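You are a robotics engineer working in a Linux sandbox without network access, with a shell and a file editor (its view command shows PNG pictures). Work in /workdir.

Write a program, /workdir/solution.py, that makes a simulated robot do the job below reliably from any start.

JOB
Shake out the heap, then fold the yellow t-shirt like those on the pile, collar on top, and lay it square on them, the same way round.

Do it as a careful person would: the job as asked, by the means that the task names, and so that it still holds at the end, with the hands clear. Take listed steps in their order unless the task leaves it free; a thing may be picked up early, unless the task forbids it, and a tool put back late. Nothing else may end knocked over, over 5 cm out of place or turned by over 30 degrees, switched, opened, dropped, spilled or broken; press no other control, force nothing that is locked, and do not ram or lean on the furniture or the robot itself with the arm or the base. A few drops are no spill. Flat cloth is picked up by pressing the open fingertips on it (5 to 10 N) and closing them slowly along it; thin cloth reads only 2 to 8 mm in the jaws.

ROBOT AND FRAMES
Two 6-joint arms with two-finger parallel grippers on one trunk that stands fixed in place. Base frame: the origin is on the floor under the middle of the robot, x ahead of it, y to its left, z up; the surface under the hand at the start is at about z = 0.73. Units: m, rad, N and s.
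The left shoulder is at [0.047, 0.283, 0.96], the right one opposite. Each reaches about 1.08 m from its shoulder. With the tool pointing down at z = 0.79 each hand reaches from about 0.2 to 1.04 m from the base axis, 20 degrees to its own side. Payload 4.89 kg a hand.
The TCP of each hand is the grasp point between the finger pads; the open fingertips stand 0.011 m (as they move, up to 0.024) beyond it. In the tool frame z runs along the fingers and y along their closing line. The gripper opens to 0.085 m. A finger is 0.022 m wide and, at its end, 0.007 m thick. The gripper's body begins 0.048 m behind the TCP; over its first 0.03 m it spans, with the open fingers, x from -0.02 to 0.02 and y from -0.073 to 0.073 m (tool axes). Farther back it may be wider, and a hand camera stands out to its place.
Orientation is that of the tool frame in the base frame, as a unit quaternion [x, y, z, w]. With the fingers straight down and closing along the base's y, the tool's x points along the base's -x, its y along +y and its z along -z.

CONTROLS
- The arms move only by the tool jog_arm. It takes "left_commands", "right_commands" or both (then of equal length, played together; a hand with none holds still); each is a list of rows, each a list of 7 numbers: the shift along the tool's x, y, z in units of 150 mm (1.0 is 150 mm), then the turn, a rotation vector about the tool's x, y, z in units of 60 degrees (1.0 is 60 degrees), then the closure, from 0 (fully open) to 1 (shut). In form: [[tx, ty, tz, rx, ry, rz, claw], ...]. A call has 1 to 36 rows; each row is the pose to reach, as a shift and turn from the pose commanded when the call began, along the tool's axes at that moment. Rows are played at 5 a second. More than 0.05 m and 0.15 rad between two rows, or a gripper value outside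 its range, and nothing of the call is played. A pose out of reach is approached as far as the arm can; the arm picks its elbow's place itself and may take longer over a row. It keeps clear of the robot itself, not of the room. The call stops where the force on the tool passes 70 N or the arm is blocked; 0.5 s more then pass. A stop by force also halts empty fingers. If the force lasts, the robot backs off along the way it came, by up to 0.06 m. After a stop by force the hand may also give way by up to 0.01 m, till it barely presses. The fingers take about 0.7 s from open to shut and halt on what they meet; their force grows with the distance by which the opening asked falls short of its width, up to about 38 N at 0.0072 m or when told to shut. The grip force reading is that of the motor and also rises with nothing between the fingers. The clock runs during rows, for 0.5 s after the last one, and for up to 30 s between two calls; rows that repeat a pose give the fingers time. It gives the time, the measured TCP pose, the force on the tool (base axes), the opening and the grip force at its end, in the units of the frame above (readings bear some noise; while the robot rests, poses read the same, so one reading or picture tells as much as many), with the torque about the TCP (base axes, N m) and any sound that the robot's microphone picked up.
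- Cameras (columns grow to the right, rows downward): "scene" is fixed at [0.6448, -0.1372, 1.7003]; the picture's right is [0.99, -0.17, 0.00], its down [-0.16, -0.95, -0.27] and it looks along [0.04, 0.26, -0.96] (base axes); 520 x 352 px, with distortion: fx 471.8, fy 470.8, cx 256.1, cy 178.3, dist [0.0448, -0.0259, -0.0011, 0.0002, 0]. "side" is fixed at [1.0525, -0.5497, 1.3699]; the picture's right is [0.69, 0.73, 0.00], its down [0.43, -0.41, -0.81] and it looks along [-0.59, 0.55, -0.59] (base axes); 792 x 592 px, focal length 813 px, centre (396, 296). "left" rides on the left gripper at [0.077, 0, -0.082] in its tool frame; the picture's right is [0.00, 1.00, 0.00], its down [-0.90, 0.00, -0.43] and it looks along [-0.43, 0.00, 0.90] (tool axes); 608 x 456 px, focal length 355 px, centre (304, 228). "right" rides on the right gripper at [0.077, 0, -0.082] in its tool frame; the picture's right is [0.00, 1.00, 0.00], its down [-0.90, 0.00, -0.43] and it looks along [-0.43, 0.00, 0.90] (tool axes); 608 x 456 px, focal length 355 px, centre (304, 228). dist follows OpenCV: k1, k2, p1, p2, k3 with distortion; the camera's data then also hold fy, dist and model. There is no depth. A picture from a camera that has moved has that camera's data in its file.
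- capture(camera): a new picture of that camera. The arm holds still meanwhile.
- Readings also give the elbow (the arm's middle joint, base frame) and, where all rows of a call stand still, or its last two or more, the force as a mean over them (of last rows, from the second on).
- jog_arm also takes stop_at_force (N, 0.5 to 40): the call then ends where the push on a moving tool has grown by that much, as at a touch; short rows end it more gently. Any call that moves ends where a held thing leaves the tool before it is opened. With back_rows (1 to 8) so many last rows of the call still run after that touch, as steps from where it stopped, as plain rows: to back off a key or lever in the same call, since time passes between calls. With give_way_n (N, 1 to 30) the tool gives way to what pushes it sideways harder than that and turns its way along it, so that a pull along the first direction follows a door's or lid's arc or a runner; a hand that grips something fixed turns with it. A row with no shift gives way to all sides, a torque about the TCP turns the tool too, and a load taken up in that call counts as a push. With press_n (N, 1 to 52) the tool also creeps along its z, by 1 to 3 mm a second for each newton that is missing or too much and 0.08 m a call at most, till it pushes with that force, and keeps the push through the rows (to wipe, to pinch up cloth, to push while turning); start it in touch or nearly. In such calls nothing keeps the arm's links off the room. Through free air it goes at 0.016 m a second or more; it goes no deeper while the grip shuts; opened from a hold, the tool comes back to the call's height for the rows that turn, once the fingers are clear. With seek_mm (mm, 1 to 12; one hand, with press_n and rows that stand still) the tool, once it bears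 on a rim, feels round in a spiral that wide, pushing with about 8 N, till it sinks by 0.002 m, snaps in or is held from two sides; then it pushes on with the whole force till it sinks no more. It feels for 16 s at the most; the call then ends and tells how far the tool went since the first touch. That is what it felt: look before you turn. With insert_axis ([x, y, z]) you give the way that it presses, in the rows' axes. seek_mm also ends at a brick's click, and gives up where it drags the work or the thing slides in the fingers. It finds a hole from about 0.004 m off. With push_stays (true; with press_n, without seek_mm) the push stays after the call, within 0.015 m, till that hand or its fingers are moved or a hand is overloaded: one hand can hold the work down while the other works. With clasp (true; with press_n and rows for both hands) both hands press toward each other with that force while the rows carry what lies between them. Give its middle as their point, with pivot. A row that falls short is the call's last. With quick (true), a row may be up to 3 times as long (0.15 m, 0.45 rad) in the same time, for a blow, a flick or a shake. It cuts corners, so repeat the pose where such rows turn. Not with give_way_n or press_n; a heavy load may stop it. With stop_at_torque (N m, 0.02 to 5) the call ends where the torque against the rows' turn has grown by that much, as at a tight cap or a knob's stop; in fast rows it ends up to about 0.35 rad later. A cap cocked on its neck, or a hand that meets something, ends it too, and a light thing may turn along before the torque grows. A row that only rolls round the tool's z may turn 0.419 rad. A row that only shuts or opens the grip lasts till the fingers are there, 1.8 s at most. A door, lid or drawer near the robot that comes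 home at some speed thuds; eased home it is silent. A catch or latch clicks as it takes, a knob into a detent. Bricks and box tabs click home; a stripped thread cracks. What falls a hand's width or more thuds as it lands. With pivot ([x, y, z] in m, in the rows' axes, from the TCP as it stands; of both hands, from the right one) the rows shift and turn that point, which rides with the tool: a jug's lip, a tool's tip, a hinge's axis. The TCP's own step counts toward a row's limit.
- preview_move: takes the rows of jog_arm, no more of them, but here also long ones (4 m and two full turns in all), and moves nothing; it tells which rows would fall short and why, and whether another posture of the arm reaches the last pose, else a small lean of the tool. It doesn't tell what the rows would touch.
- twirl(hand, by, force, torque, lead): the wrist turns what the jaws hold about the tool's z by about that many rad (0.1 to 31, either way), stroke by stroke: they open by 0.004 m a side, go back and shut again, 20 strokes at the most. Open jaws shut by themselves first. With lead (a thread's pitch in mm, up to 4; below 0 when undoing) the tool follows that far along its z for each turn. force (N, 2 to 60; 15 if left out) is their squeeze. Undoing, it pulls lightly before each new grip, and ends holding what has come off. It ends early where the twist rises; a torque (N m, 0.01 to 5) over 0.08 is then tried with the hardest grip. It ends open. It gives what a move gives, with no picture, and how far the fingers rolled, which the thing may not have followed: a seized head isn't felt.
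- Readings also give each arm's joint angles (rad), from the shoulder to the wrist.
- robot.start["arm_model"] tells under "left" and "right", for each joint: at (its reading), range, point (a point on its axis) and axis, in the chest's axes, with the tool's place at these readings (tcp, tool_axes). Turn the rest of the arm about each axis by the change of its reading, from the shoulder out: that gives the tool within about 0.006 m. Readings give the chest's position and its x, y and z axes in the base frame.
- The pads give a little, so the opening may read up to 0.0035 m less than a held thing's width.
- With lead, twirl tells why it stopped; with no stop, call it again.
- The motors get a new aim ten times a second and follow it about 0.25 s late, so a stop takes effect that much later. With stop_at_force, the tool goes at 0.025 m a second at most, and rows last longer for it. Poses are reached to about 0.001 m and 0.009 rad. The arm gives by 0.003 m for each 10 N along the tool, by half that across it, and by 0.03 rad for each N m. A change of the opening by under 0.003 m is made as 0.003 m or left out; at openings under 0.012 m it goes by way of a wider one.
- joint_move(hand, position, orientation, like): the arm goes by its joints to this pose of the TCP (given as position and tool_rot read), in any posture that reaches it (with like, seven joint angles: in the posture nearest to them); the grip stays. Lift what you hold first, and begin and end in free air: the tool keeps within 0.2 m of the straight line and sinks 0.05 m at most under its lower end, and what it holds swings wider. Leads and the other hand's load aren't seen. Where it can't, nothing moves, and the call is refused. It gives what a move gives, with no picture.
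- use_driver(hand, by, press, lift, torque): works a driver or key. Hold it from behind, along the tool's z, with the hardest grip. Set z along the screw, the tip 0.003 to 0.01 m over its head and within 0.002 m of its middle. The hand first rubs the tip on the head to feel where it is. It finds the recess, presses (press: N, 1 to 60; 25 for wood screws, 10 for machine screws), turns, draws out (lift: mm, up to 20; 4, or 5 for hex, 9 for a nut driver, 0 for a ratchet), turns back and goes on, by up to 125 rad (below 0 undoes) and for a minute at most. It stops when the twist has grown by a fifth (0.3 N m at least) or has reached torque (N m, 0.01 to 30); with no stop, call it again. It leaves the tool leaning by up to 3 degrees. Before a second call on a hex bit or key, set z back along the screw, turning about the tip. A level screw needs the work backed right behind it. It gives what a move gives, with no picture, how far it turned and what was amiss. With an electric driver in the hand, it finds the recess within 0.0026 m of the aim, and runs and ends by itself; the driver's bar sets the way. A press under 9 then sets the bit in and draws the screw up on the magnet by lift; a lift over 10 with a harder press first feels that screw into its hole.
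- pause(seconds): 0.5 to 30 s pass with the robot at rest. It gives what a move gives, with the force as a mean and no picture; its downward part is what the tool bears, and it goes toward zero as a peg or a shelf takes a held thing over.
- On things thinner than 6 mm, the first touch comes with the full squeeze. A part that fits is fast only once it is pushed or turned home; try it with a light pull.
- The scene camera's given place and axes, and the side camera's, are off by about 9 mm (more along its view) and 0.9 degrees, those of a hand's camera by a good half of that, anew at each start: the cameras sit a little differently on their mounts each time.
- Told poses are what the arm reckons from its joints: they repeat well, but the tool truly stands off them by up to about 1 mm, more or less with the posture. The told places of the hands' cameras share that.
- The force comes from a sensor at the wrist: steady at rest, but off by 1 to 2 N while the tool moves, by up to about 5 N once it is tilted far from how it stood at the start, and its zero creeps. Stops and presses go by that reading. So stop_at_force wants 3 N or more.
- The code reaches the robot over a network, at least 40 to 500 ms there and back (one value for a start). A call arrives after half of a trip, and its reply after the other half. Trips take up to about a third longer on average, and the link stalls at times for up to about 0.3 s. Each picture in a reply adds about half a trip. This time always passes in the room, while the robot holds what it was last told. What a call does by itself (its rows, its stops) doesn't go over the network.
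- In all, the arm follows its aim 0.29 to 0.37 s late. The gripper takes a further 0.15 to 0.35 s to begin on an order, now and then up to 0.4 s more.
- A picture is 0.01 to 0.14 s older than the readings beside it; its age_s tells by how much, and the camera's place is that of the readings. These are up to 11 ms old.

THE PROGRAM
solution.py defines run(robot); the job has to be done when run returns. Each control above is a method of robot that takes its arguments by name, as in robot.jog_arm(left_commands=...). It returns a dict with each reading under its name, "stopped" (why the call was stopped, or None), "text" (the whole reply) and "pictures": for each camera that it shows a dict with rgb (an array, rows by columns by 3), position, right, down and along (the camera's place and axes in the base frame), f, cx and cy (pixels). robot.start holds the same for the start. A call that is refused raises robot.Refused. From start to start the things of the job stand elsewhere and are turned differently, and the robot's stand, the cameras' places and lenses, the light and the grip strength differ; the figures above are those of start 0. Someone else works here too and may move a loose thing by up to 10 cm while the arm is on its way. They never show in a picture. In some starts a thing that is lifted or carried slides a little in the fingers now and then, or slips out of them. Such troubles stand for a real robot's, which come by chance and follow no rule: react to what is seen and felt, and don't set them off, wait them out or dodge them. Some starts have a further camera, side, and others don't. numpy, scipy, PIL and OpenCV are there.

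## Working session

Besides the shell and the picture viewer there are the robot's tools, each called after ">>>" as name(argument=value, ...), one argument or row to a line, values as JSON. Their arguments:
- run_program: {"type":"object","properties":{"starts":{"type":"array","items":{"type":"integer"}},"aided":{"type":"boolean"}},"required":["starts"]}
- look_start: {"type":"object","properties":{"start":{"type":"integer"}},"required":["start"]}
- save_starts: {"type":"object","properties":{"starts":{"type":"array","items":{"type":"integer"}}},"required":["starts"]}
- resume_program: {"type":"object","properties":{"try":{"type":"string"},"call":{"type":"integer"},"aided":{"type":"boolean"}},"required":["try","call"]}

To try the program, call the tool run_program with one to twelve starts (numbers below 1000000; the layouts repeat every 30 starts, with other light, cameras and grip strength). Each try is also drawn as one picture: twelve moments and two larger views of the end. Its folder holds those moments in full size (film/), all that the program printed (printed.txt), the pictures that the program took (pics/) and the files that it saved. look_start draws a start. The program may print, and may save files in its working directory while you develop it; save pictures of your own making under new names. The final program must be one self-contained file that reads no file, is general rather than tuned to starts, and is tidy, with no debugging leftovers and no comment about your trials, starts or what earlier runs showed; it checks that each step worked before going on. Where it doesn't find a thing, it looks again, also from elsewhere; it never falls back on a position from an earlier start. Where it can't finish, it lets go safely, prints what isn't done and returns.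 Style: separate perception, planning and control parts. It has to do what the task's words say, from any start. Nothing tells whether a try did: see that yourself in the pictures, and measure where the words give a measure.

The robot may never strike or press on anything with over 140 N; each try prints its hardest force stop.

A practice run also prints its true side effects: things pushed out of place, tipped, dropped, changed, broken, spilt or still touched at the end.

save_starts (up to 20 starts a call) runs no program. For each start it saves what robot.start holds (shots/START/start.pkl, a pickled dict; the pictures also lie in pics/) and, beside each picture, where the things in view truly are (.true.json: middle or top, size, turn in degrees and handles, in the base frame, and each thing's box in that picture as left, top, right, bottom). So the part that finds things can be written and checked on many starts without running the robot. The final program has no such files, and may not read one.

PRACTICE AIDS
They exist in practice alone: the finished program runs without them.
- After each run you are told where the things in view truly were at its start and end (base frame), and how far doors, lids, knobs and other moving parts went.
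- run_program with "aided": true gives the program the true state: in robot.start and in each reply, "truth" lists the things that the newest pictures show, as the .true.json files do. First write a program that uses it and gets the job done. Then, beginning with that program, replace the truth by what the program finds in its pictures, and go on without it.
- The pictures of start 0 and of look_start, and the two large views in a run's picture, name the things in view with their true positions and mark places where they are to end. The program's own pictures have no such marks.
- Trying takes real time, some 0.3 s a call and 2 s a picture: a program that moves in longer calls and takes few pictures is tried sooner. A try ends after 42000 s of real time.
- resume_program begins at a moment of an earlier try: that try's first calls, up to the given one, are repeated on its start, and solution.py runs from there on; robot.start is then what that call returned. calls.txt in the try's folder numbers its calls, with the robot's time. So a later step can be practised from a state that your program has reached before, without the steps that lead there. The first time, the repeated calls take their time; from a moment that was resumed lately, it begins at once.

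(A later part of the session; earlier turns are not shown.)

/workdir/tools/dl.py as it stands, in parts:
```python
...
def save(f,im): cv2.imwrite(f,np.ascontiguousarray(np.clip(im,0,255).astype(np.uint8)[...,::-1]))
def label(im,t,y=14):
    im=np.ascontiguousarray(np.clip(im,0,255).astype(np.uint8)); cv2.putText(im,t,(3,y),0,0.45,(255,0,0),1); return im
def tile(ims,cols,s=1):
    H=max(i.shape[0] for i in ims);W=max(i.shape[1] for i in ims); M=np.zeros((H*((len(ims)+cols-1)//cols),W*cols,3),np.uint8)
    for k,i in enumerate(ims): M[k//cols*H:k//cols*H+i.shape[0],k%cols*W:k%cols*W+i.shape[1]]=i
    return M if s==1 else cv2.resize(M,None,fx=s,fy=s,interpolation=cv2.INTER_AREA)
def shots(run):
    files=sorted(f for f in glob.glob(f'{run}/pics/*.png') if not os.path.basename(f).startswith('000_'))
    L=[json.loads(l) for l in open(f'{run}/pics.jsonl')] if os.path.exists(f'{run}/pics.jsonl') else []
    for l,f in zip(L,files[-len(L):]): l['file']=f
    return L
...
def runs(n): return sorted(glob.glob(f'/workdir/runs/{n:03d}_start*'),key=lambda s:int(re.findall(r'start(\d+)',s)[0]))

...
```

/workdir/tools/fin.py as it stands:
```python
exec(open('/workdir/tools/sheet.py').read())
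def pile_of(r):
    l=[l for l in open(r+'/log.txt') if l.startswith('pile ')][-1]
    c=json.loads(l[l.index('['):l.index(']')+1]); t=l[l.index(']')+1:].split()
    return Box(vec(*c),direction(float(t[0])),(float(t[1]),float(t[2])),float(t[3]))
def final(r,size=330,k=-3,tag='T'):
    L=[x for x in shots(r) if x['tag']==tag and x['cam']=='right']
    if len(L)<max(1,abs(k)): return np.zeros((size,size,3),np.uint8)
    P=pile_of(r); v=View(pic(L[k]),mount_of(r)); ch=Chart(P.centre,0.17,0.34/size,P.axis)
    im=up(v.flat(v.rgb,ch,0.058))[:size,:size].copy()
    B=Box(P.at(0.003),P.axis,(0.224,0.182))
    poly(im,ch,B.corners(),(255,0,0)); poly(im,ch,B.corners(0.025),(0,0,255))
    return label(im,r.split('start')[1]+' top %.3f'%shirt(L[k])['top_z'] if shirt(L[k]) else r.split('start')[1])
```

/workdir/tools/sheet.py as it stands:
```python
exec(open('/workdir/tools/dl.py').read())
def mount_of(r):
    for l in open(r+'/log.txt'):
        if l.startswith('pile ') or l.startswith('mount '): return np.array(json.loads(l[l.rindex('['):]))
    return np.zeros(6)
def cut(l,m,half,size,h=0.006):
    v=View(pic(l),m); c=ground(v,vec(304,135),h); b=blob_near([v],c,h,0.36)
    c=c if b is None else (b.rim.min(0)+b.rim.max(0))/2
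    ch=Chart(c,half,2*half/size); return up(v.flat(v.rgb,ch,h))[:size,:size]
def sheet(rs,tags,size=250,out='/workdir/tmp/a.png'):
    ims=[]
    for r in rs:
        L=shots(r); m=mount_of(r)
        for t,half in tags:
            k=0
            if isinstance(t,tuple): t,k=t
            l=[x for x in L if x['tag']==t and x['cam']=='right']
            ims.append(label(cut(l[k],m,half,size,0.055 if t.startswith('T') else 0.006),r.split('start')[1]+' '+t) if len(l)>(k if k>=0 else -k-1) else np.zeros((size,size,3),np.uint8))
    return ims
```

View /workdir/tmp/a.png

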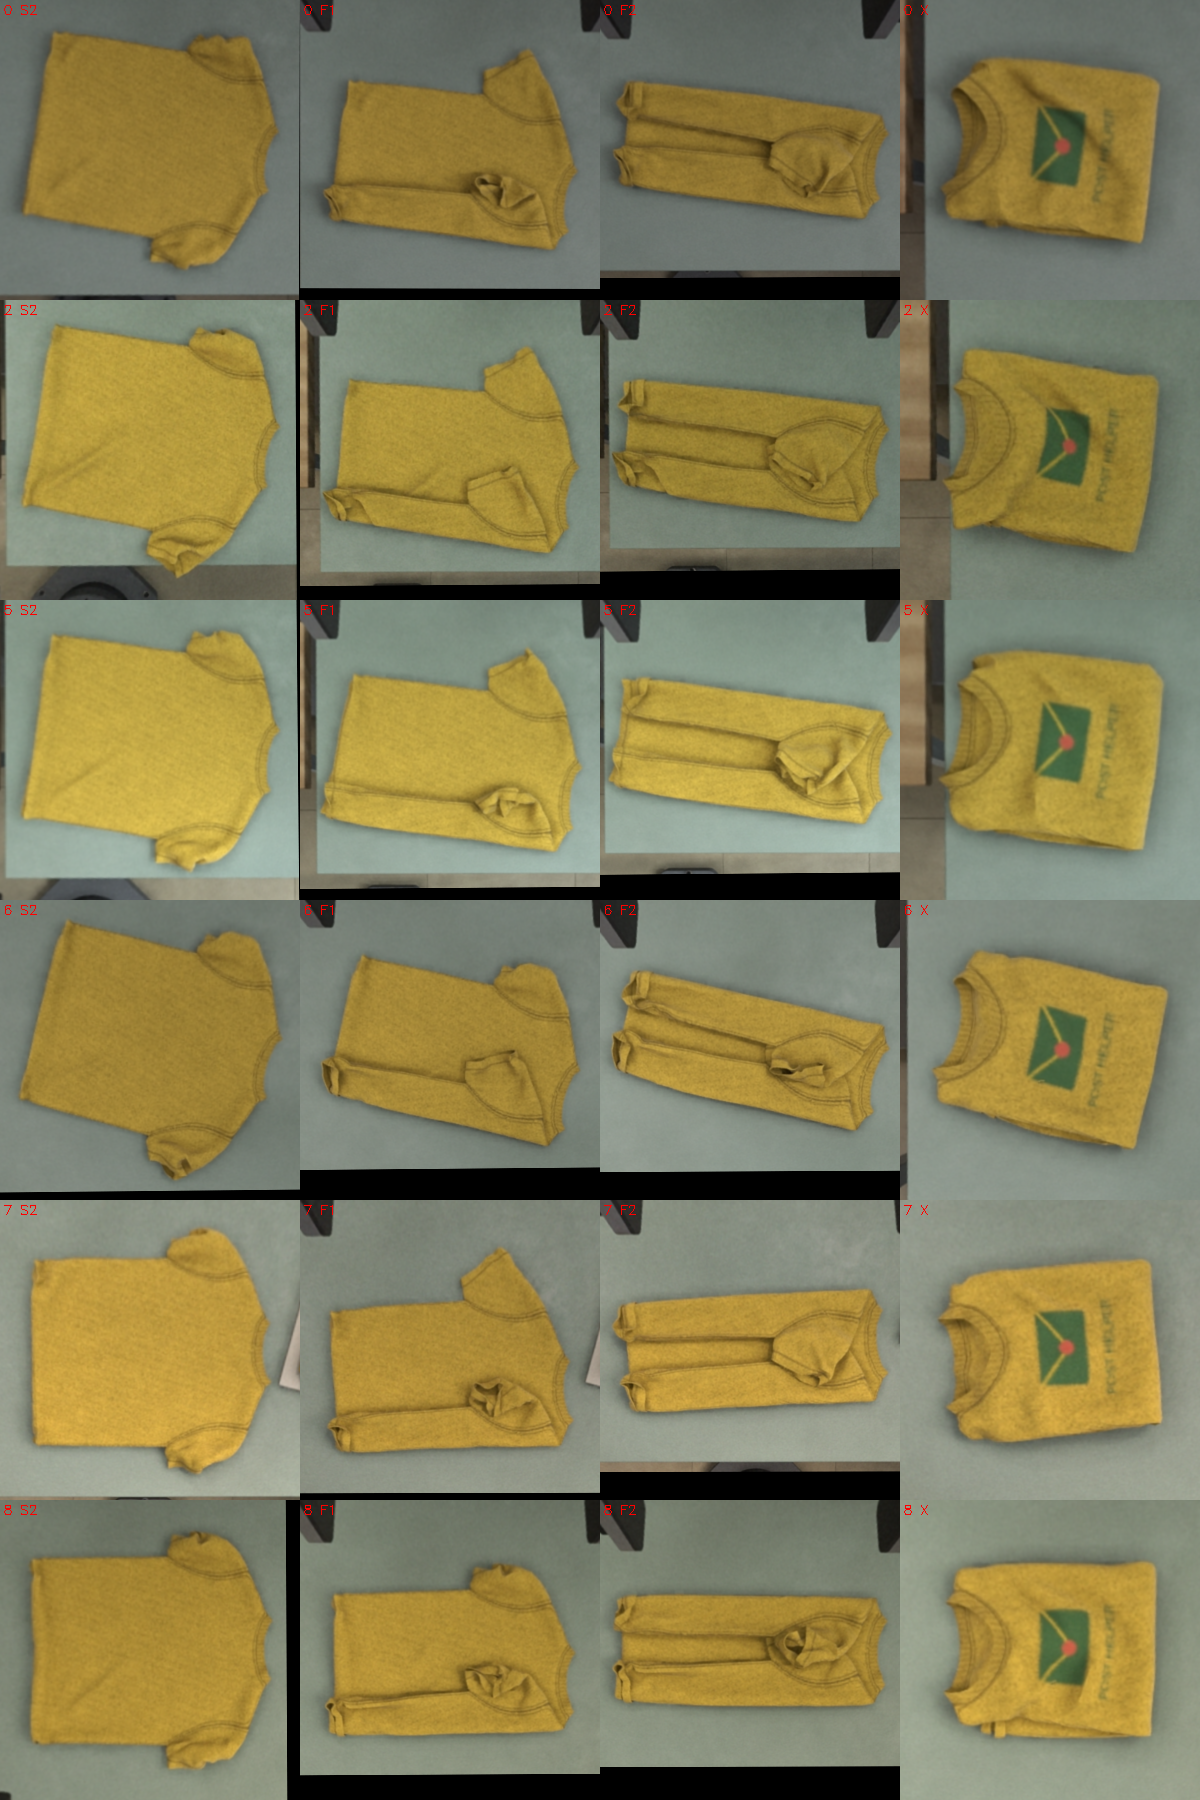

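View /workdir/tmp/b.png

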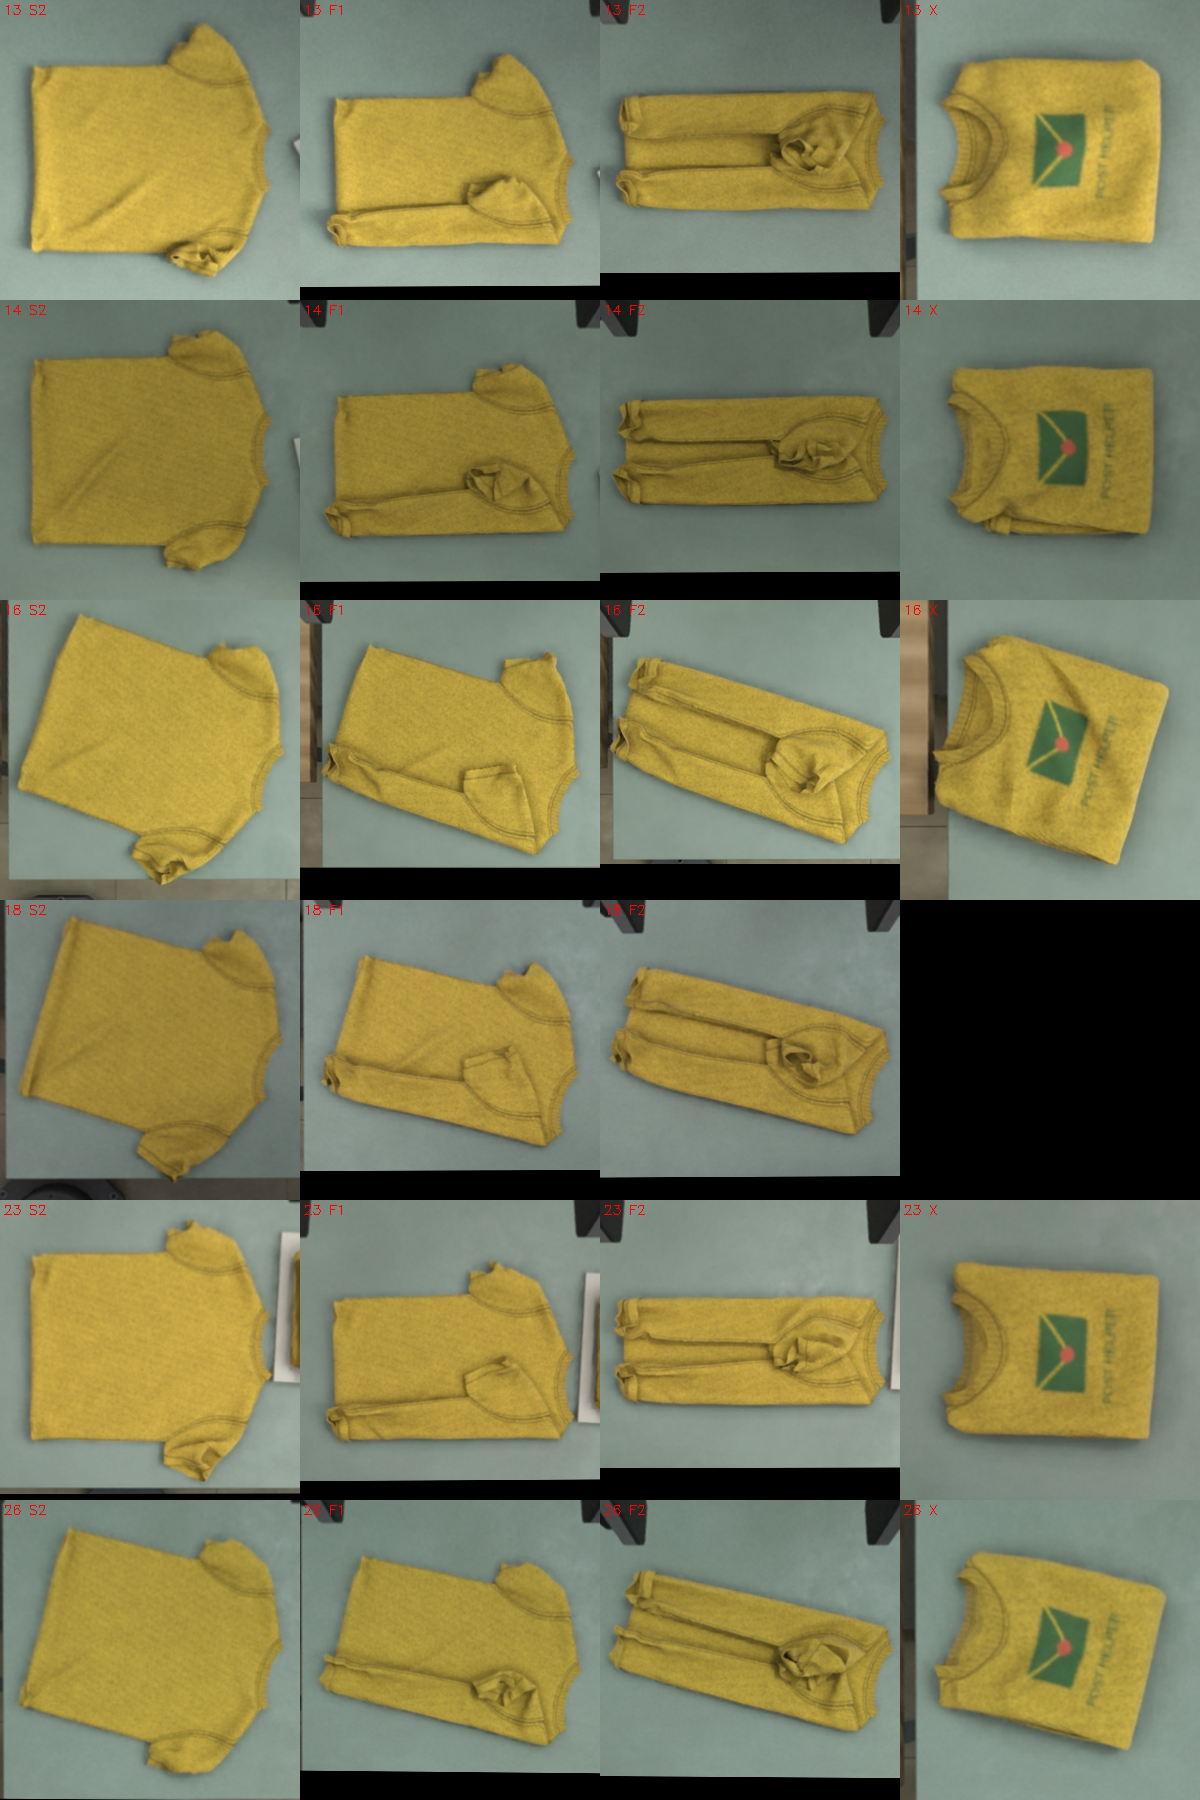

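View /workdir/tmp/c.png

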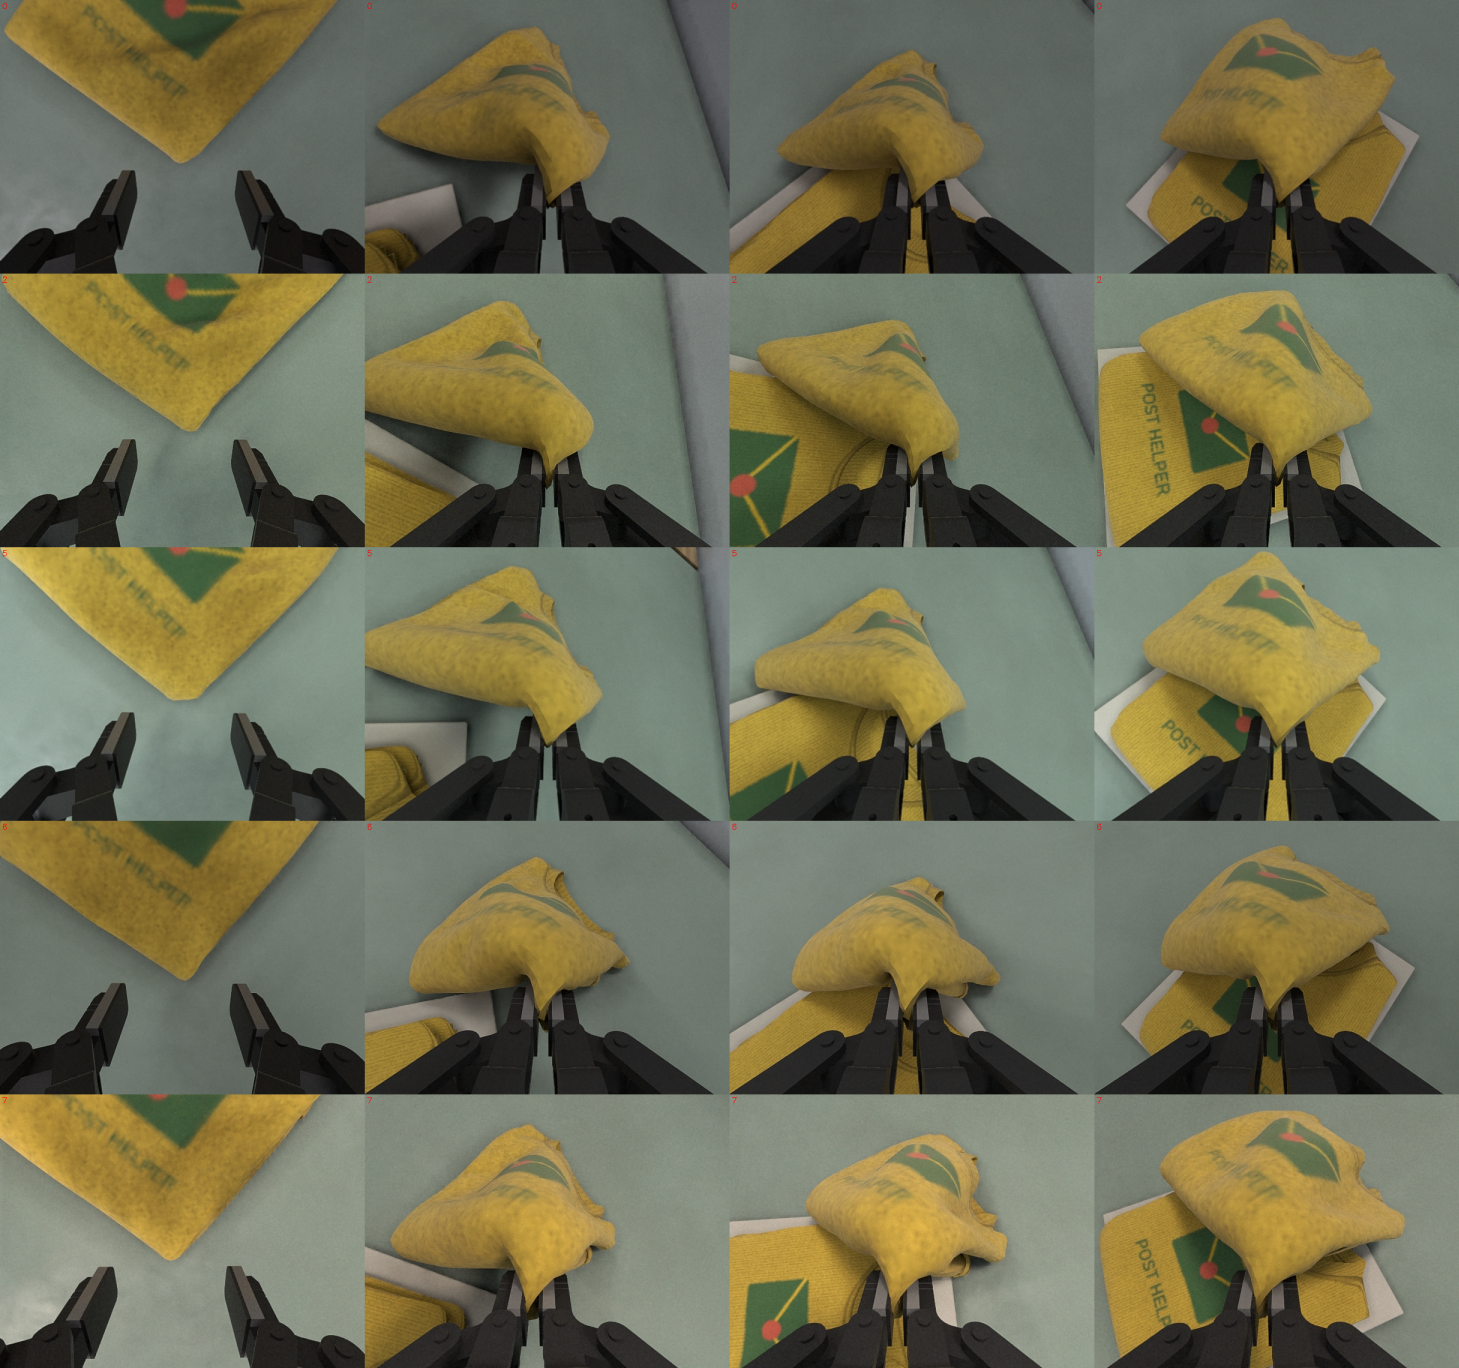

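```bash
cd /workdir && cat > tmp/v3.py <<'E'
exec(open('/workdir/tools/fin.py').read())
ims=[]
for r in runs(14):
    L=[x for x in shots(r) if x['tag']=='E']
    ims+=[label(pic(l)['rgb'][20:330,100:510],r.split('start')[1]) for l in L]
save('/workdir/tmp/c.png',tile(ims,4,0.9))
E
python3 tmp/v3.py; tail -12 runs/014_start18/log.txt | cut -c1-700; tail -14 runs/014_start23/log.txt | cut -c1-400
```

```text
#40 t=101.4 F2 14 rows 14s l[0.727, -0.189, 0.073, -1.816, 0.149, -0.005] f[-0.0, 1.0, -1.0] o0.0305 r[0.712, -0.474, 0.075, 1.324, -0.298, 0.0] f[-0.0, -1.0, 0.0] o0.0300
#41 PIC 16 F2 {"lies_open": 0.69, "top_z": 0.762}
shift 0.0072
#42 t=108.4 F2 6 rows 235s l[0.728, -0.19, 0.003, -1.815, 0.153, 0.0] f[-1.0, 0.0, 8.0] o0.0032 r[0.712, -0.473, 0.003, 1.327, -0.299, -0.001] f[0.0, 1.0, 6.0] o0.0032
#43 t=113.3 F2 16 rows 182s l[0.61, -0.166, 0.09, -1.819, -0.001, 0.7] f[-0.0, 0.0, 1.0] o0.0220 r[0.492, -0.413, 0.094, 1.325, -0.445, -0.699] f[-1.0, 0.0, 2.0] o0.0220
#44 t=116.8 F2 14 rows 17s l[0.5, 0.299, 0.28, -0.604, 0.104, -0.005] f[0.0, -0.0, -0.0] o0.0500 r[0.547, -0.333, 0.366, 0.004, -0.156, 0.0] f[-0.0, -0.0, -1.0] o0.0853
#45 PIC 17 F2 {"lies_open": 0.51, "top_z": 0.768}
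shirt [0.5423, -0.3317] -1.8279 0.4029 0.3161 0.0000 0.0731 0 [0.088, 0.092, 0.092, 0.093, 0.091]
strip [0.5472, -0.3267] -1.8319 0.4232 0.1777 0.0000 0.9358
#46 t=121.7 X 20 rows 13s l[0.437, -0.423, 0.09, -0.288, 0.561, -0.0] f[-0.0, 1.0, 1.0] o0.0360 r[0.564, -0.506, 0.096, -0.241, -0.289, -0.001] f[0.0, 1.0, -1.0] o0.0372 left hand out of reach, approached as far as the arm can: row 19 (row 19: the arm would meet the other arm; short by 0.023 m and 0.017 rad) right hand out of reach, approached as far as the arm can: row 19 (row 19: the arm would meet the other arm; short by 0.009 m and 0.0 rad)
#47 t=123.3 X 2 rows 5s l[0.437, -0.432, 0.088, -0.289, 0.561, -0.002] f[0.0, 1.0, 2.0] o0.0360 r[0.564, -0.509, 0.092, -0.241, -0.289, -0.001] f[0.0, 0.0, -1.0] o0.0340 left hand out of reach, approached as far as the arm can: row 1 (row 1: the arm would meet the other arm; short by 0.023 m and 0.017 rad) right hand out of reach, approached as far as the arm can: row 1 (row 1: the arm would meet the other arm; short by 0.007 m and 0.0 rad)
#48 t=124.0 X 2 rows 3s l[0.437, -0.432, 0.088, -0.289, 0.561, -0.002] f[1.0, 1.0, 2.0] o0.0360 r[0.564, -0.509, 0.092, -0.241, -0.289, -0.001] f[-0.0, 0.0, -1.0] o0.0340 left hand out of reach, approached as far as the arm can: row 1 (row 1: the arm would meet the other arm; short by 0.025 m and 0.017 rad) right hand out of reach, approached as far as the arm can: row 1 (row 1: the arm would meet the other arm; short by 0.01 m and 0.017 rad) stopped in row 1 (left hand): the arm was blocked (arm near the other arm); the commanded pose is now the measured one stops so far: 1
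#74 t=196.2 T 9 rows 45s r[0.561, -0.335, 0.049, -0.845, -0.001, 0.002] f[-3.0, 1.0, 5.0] o0.0000
#75 t=198.9 T 5 rows 44s r[0.562, -0.335, 0.148, -0.845, 0.0, 0.004] f[-1.0, -0.0, 0.0] o0.0604
#76 t=201.4 L 8 rows 6s l[0.5, 0.3, 0.28, -0.597, 0.097, -0.002] f[0.0, -0.0, 0.0] o0.0504 r[0.657, -0.399, 0.364, 0.002, -0.15, 0.0] f[-1.0, -1.0, -1.0] o0.0852
#77 PIC 27 L {"lies_open": 0.23, "top_z": 0.828}
laid [0.6409, -0.4218] -0.2221 0.2094 0.1706 0.0000 [-0.0072, -0.0226] -0.1757 0.0422
tow 1 [0.02, 0.68, 0.7, 0.7] 0.0272 -0.1092
tow -1 [0.01, 0.7, 0.7, 0.7] 0.0423 -0.1326
#78 t=204.1 T 8 rows 7s l[0.5, 0.3, 0.28, -0.597, 0.097, -0.002] f[0.0, -1.0, 0.0] o0.0504 r[0.567, -0.331, 0.119, -0.892, 0.002, -0.004] f[0.0, -1.0, 1.0] o0.0604
#79 t=205.2 T 2 rows 9s r[0.567, -0.331, 0.063, -0.892, -0.0, -0.004] f[-0.0, -1.0, 0.0] o0.0604
#80 t=208.7 T 9 rows 41s r[0.568, -0.33, 0.047, -0.892, -0.0, 0.0] f[-1.0, -0.0, 3.0] o0.0000
#81 t=211.5 T 5 rows 36s r[0.567, -0.331, 0.149, -0.889, 0.002, 0.001] f[-0.0, -1.0, 0.0] o0.0600
#82 t=213.9 L 8 rows 8s l[0.5, 0.3, 0.28, -0.597, 0.097, -0.002] f[0.0, -0.0, 0.0] o0.0504 r[0.656, -0.399, 0.364, 0.0, -0.15, 0.0] f[-1.0, -1.0, -1.0] o0.0852
#83 PIC 28 L {"lies_open": 0.22, "top_z": 0.828}
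laid [0.642, -0.4209] -0.2101 0.2094 0.1706 0.0000 [-0.0062, -0.0216] -0.1637 0.0398
```

View /workdir/tmp/c.png

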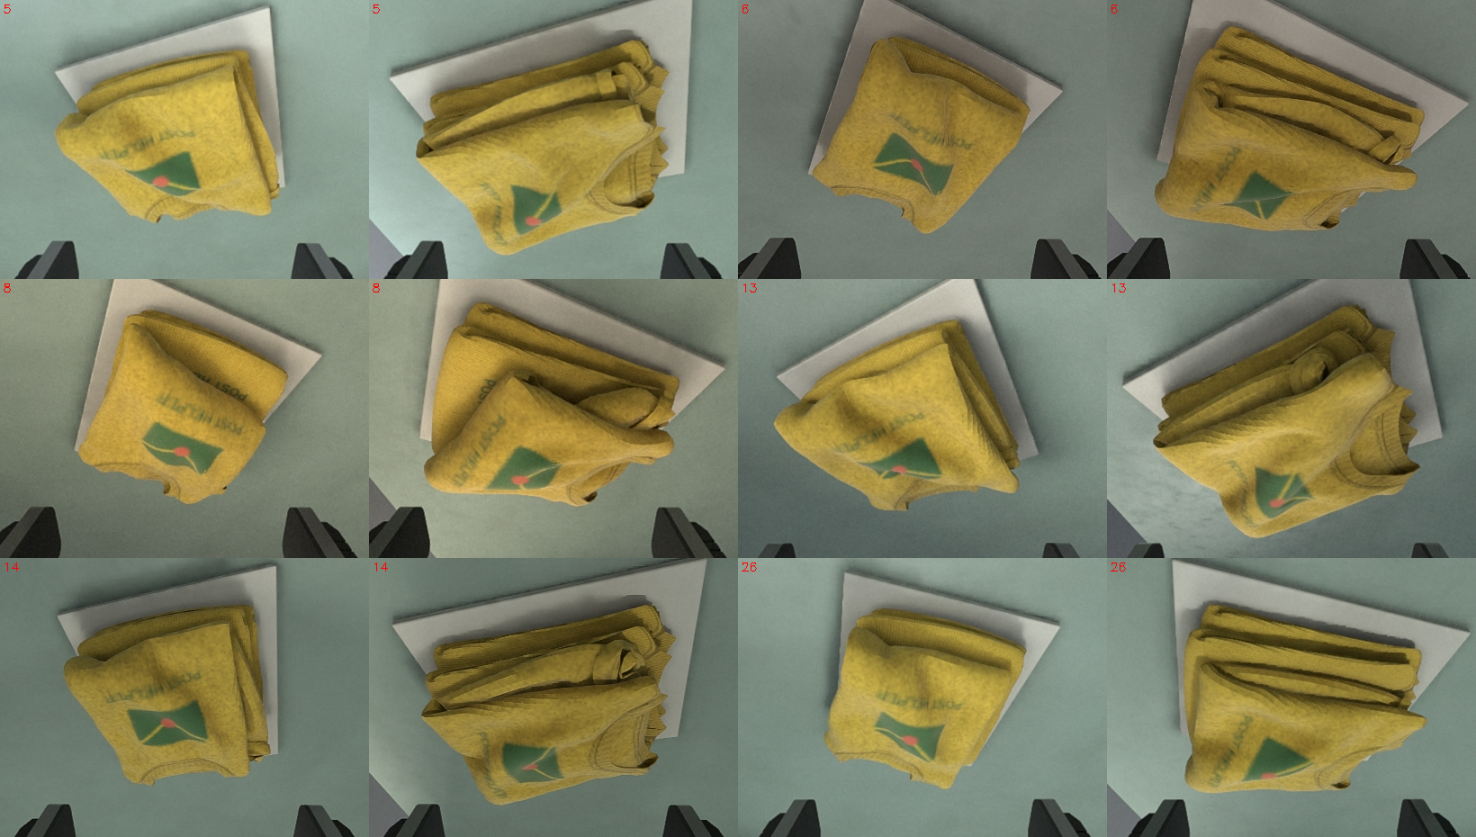

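View /workdir/runs/014_start14/film.png

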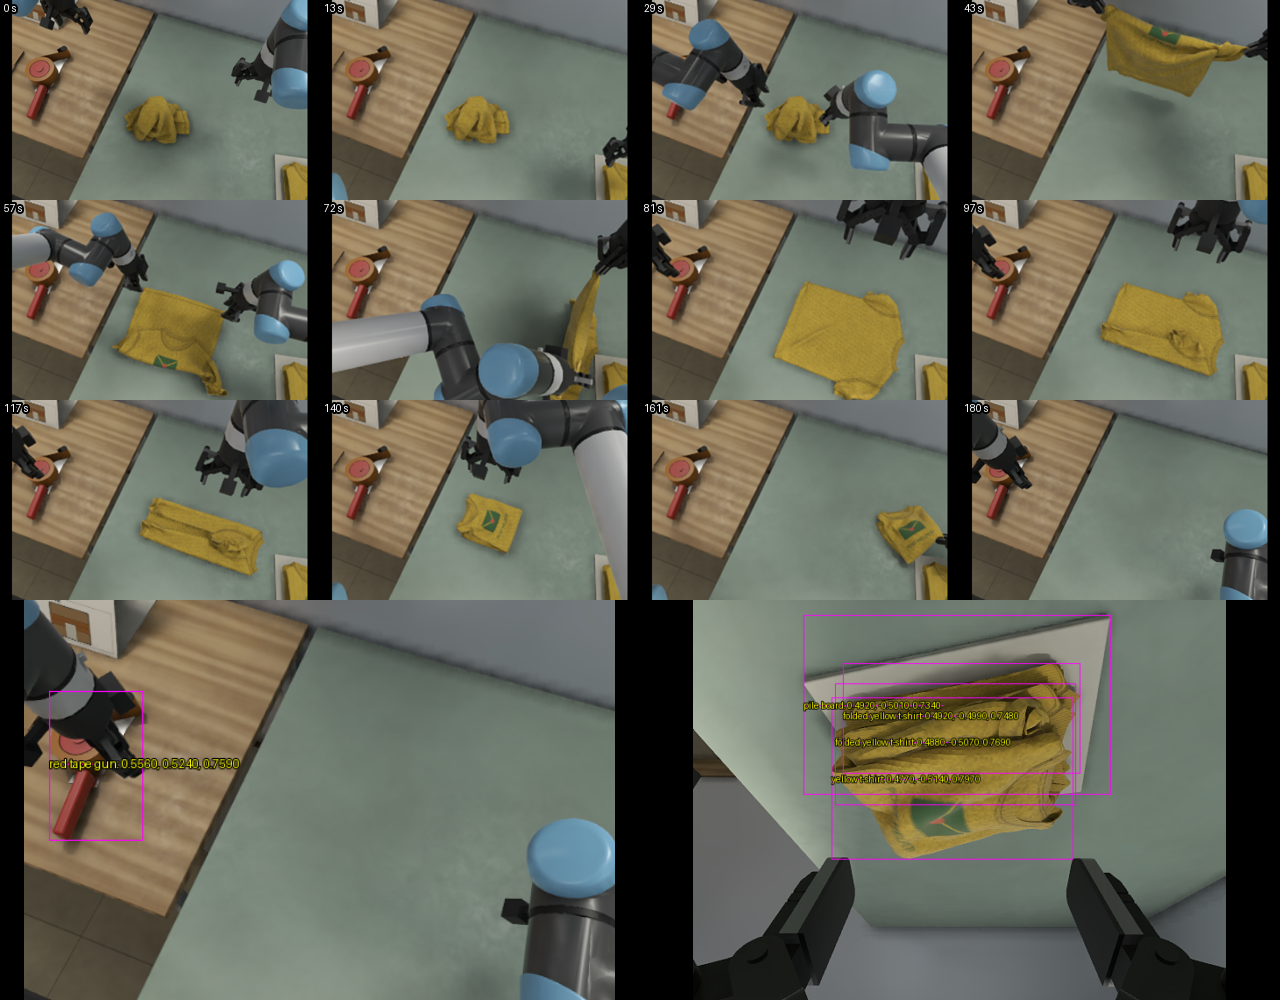

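```bash
cd /workdir; cat > tmp/v1.py <<'E'
exec(open('/workdir/tools/fin.py').read())
ims=[]
for r in runs(13):
    ims+= [final(r,330)]
save('/workdir/tmp/a.png',tile(ims,4))
E
python3 tmp/v1.py; grep -n -A45 "^def tow\|^def plan_tow\|^class Tow" src013/d_plan.py | head -120
```

```text
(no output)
```

View /workdir/tmp/a.png

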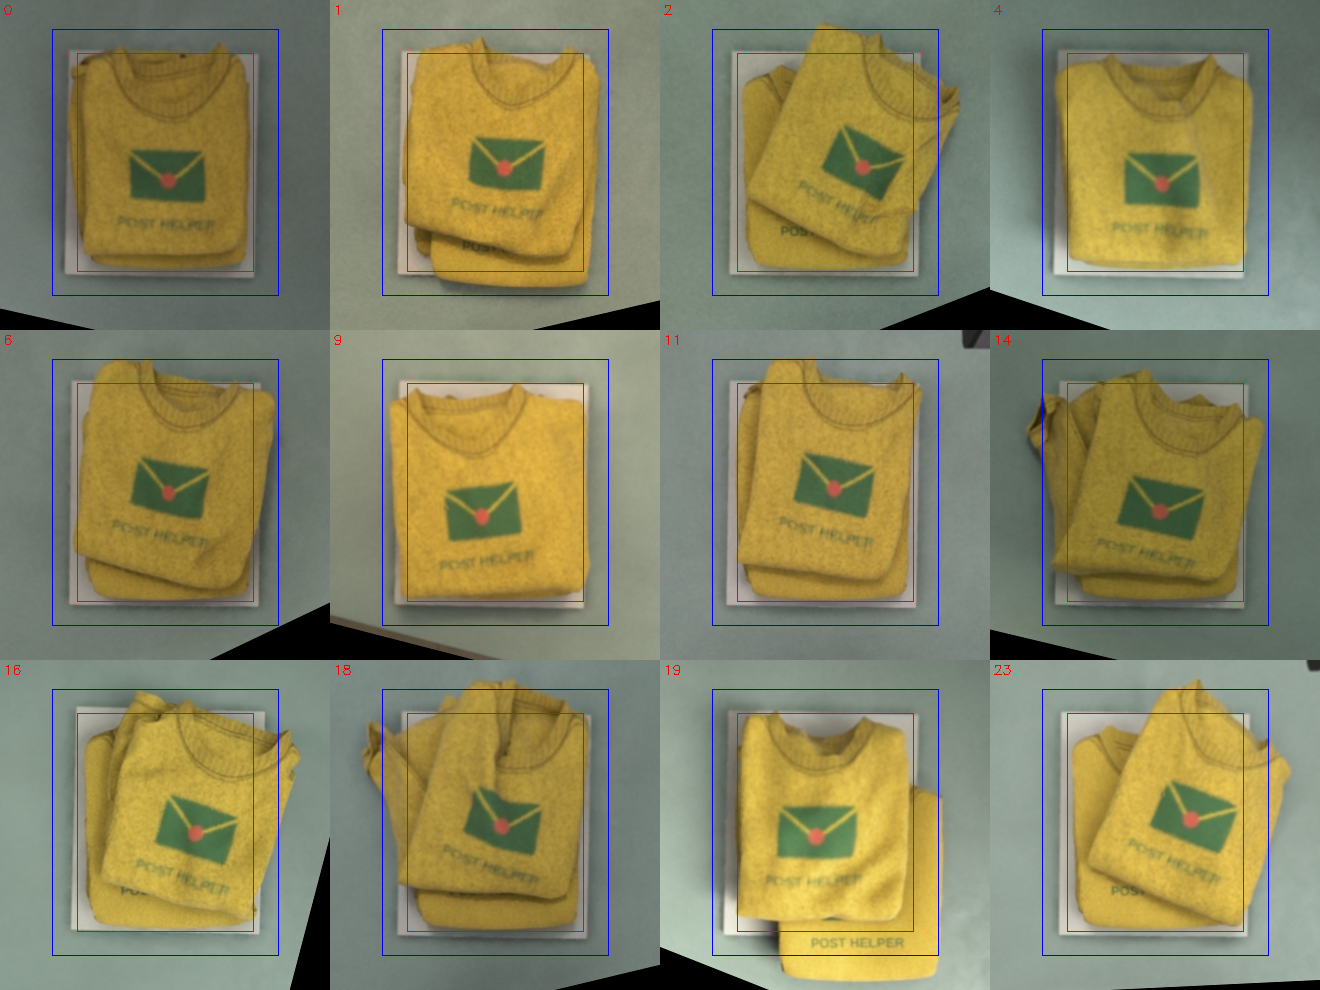

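```bash
cd /workdir && ls src013; grep -n -i "tow\|trailer" src013/*.py | head -40
```

```text
a_geom.py
b_see.py
b_see2.py
c_arm.py
d_plan.py
dev.py
e_control.py
x_fold.py
x_survey.py
src013/b_see2.py:109:    """The top of the pile, with its axis toward the collar; None if it is not in full view."""
src013/d_plan.py:107:def fold_way(grip, toward, flap, gap, press, land, tilt, arch, pitch, points, skew=0.0, pull=0.0, stroke=None):
src013/d_plan.py:109:    way = pinch(grip, direction(heading(toward) + skew), gap, press, pitch)
src013/d_plan.py:110:    yaw, start = way[0][YAW], grip - pull * toward
src013/d_plan.py:112:        way += [pose(xy, 0.012, yaw, pitch, 0, gap, True) for xy in (grip - 0.01 * toward, start)]
src013/d_plan.py:115:        way.append(pose(start + toward * flap * (1 - math.cos(angle)), arch * flap * math.sin(angle) + land * part,
src013/d_plan.py:122:    toward, inset, gap = -sign * shirt.across, var["inset"], 0.03
src013/d_plan.py:132:        ways.append(fold_way(shirt.at(along, sign * out), toward, out - half_width - gap / 2, gap, press, land, 0.7, 0.65,
src013/d_plan.py:150:def trailer_track(start, first, goal, last, tongue=0.19, points=60):
src013/d_plan.py:151:    """Places and trailing directions of a grip that tows a flat thing from one pose into another."""
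src013/d_plan.py:162:    """Tows the folded shirt by a corner of its crease over the table and up onto the pile."""
src013/d_plan.py:167:    places, trails = trailer_track(start, first, pile.at(*spot) + (0.004 if lateral else gap / 2 - 0.004) * last, last)
```

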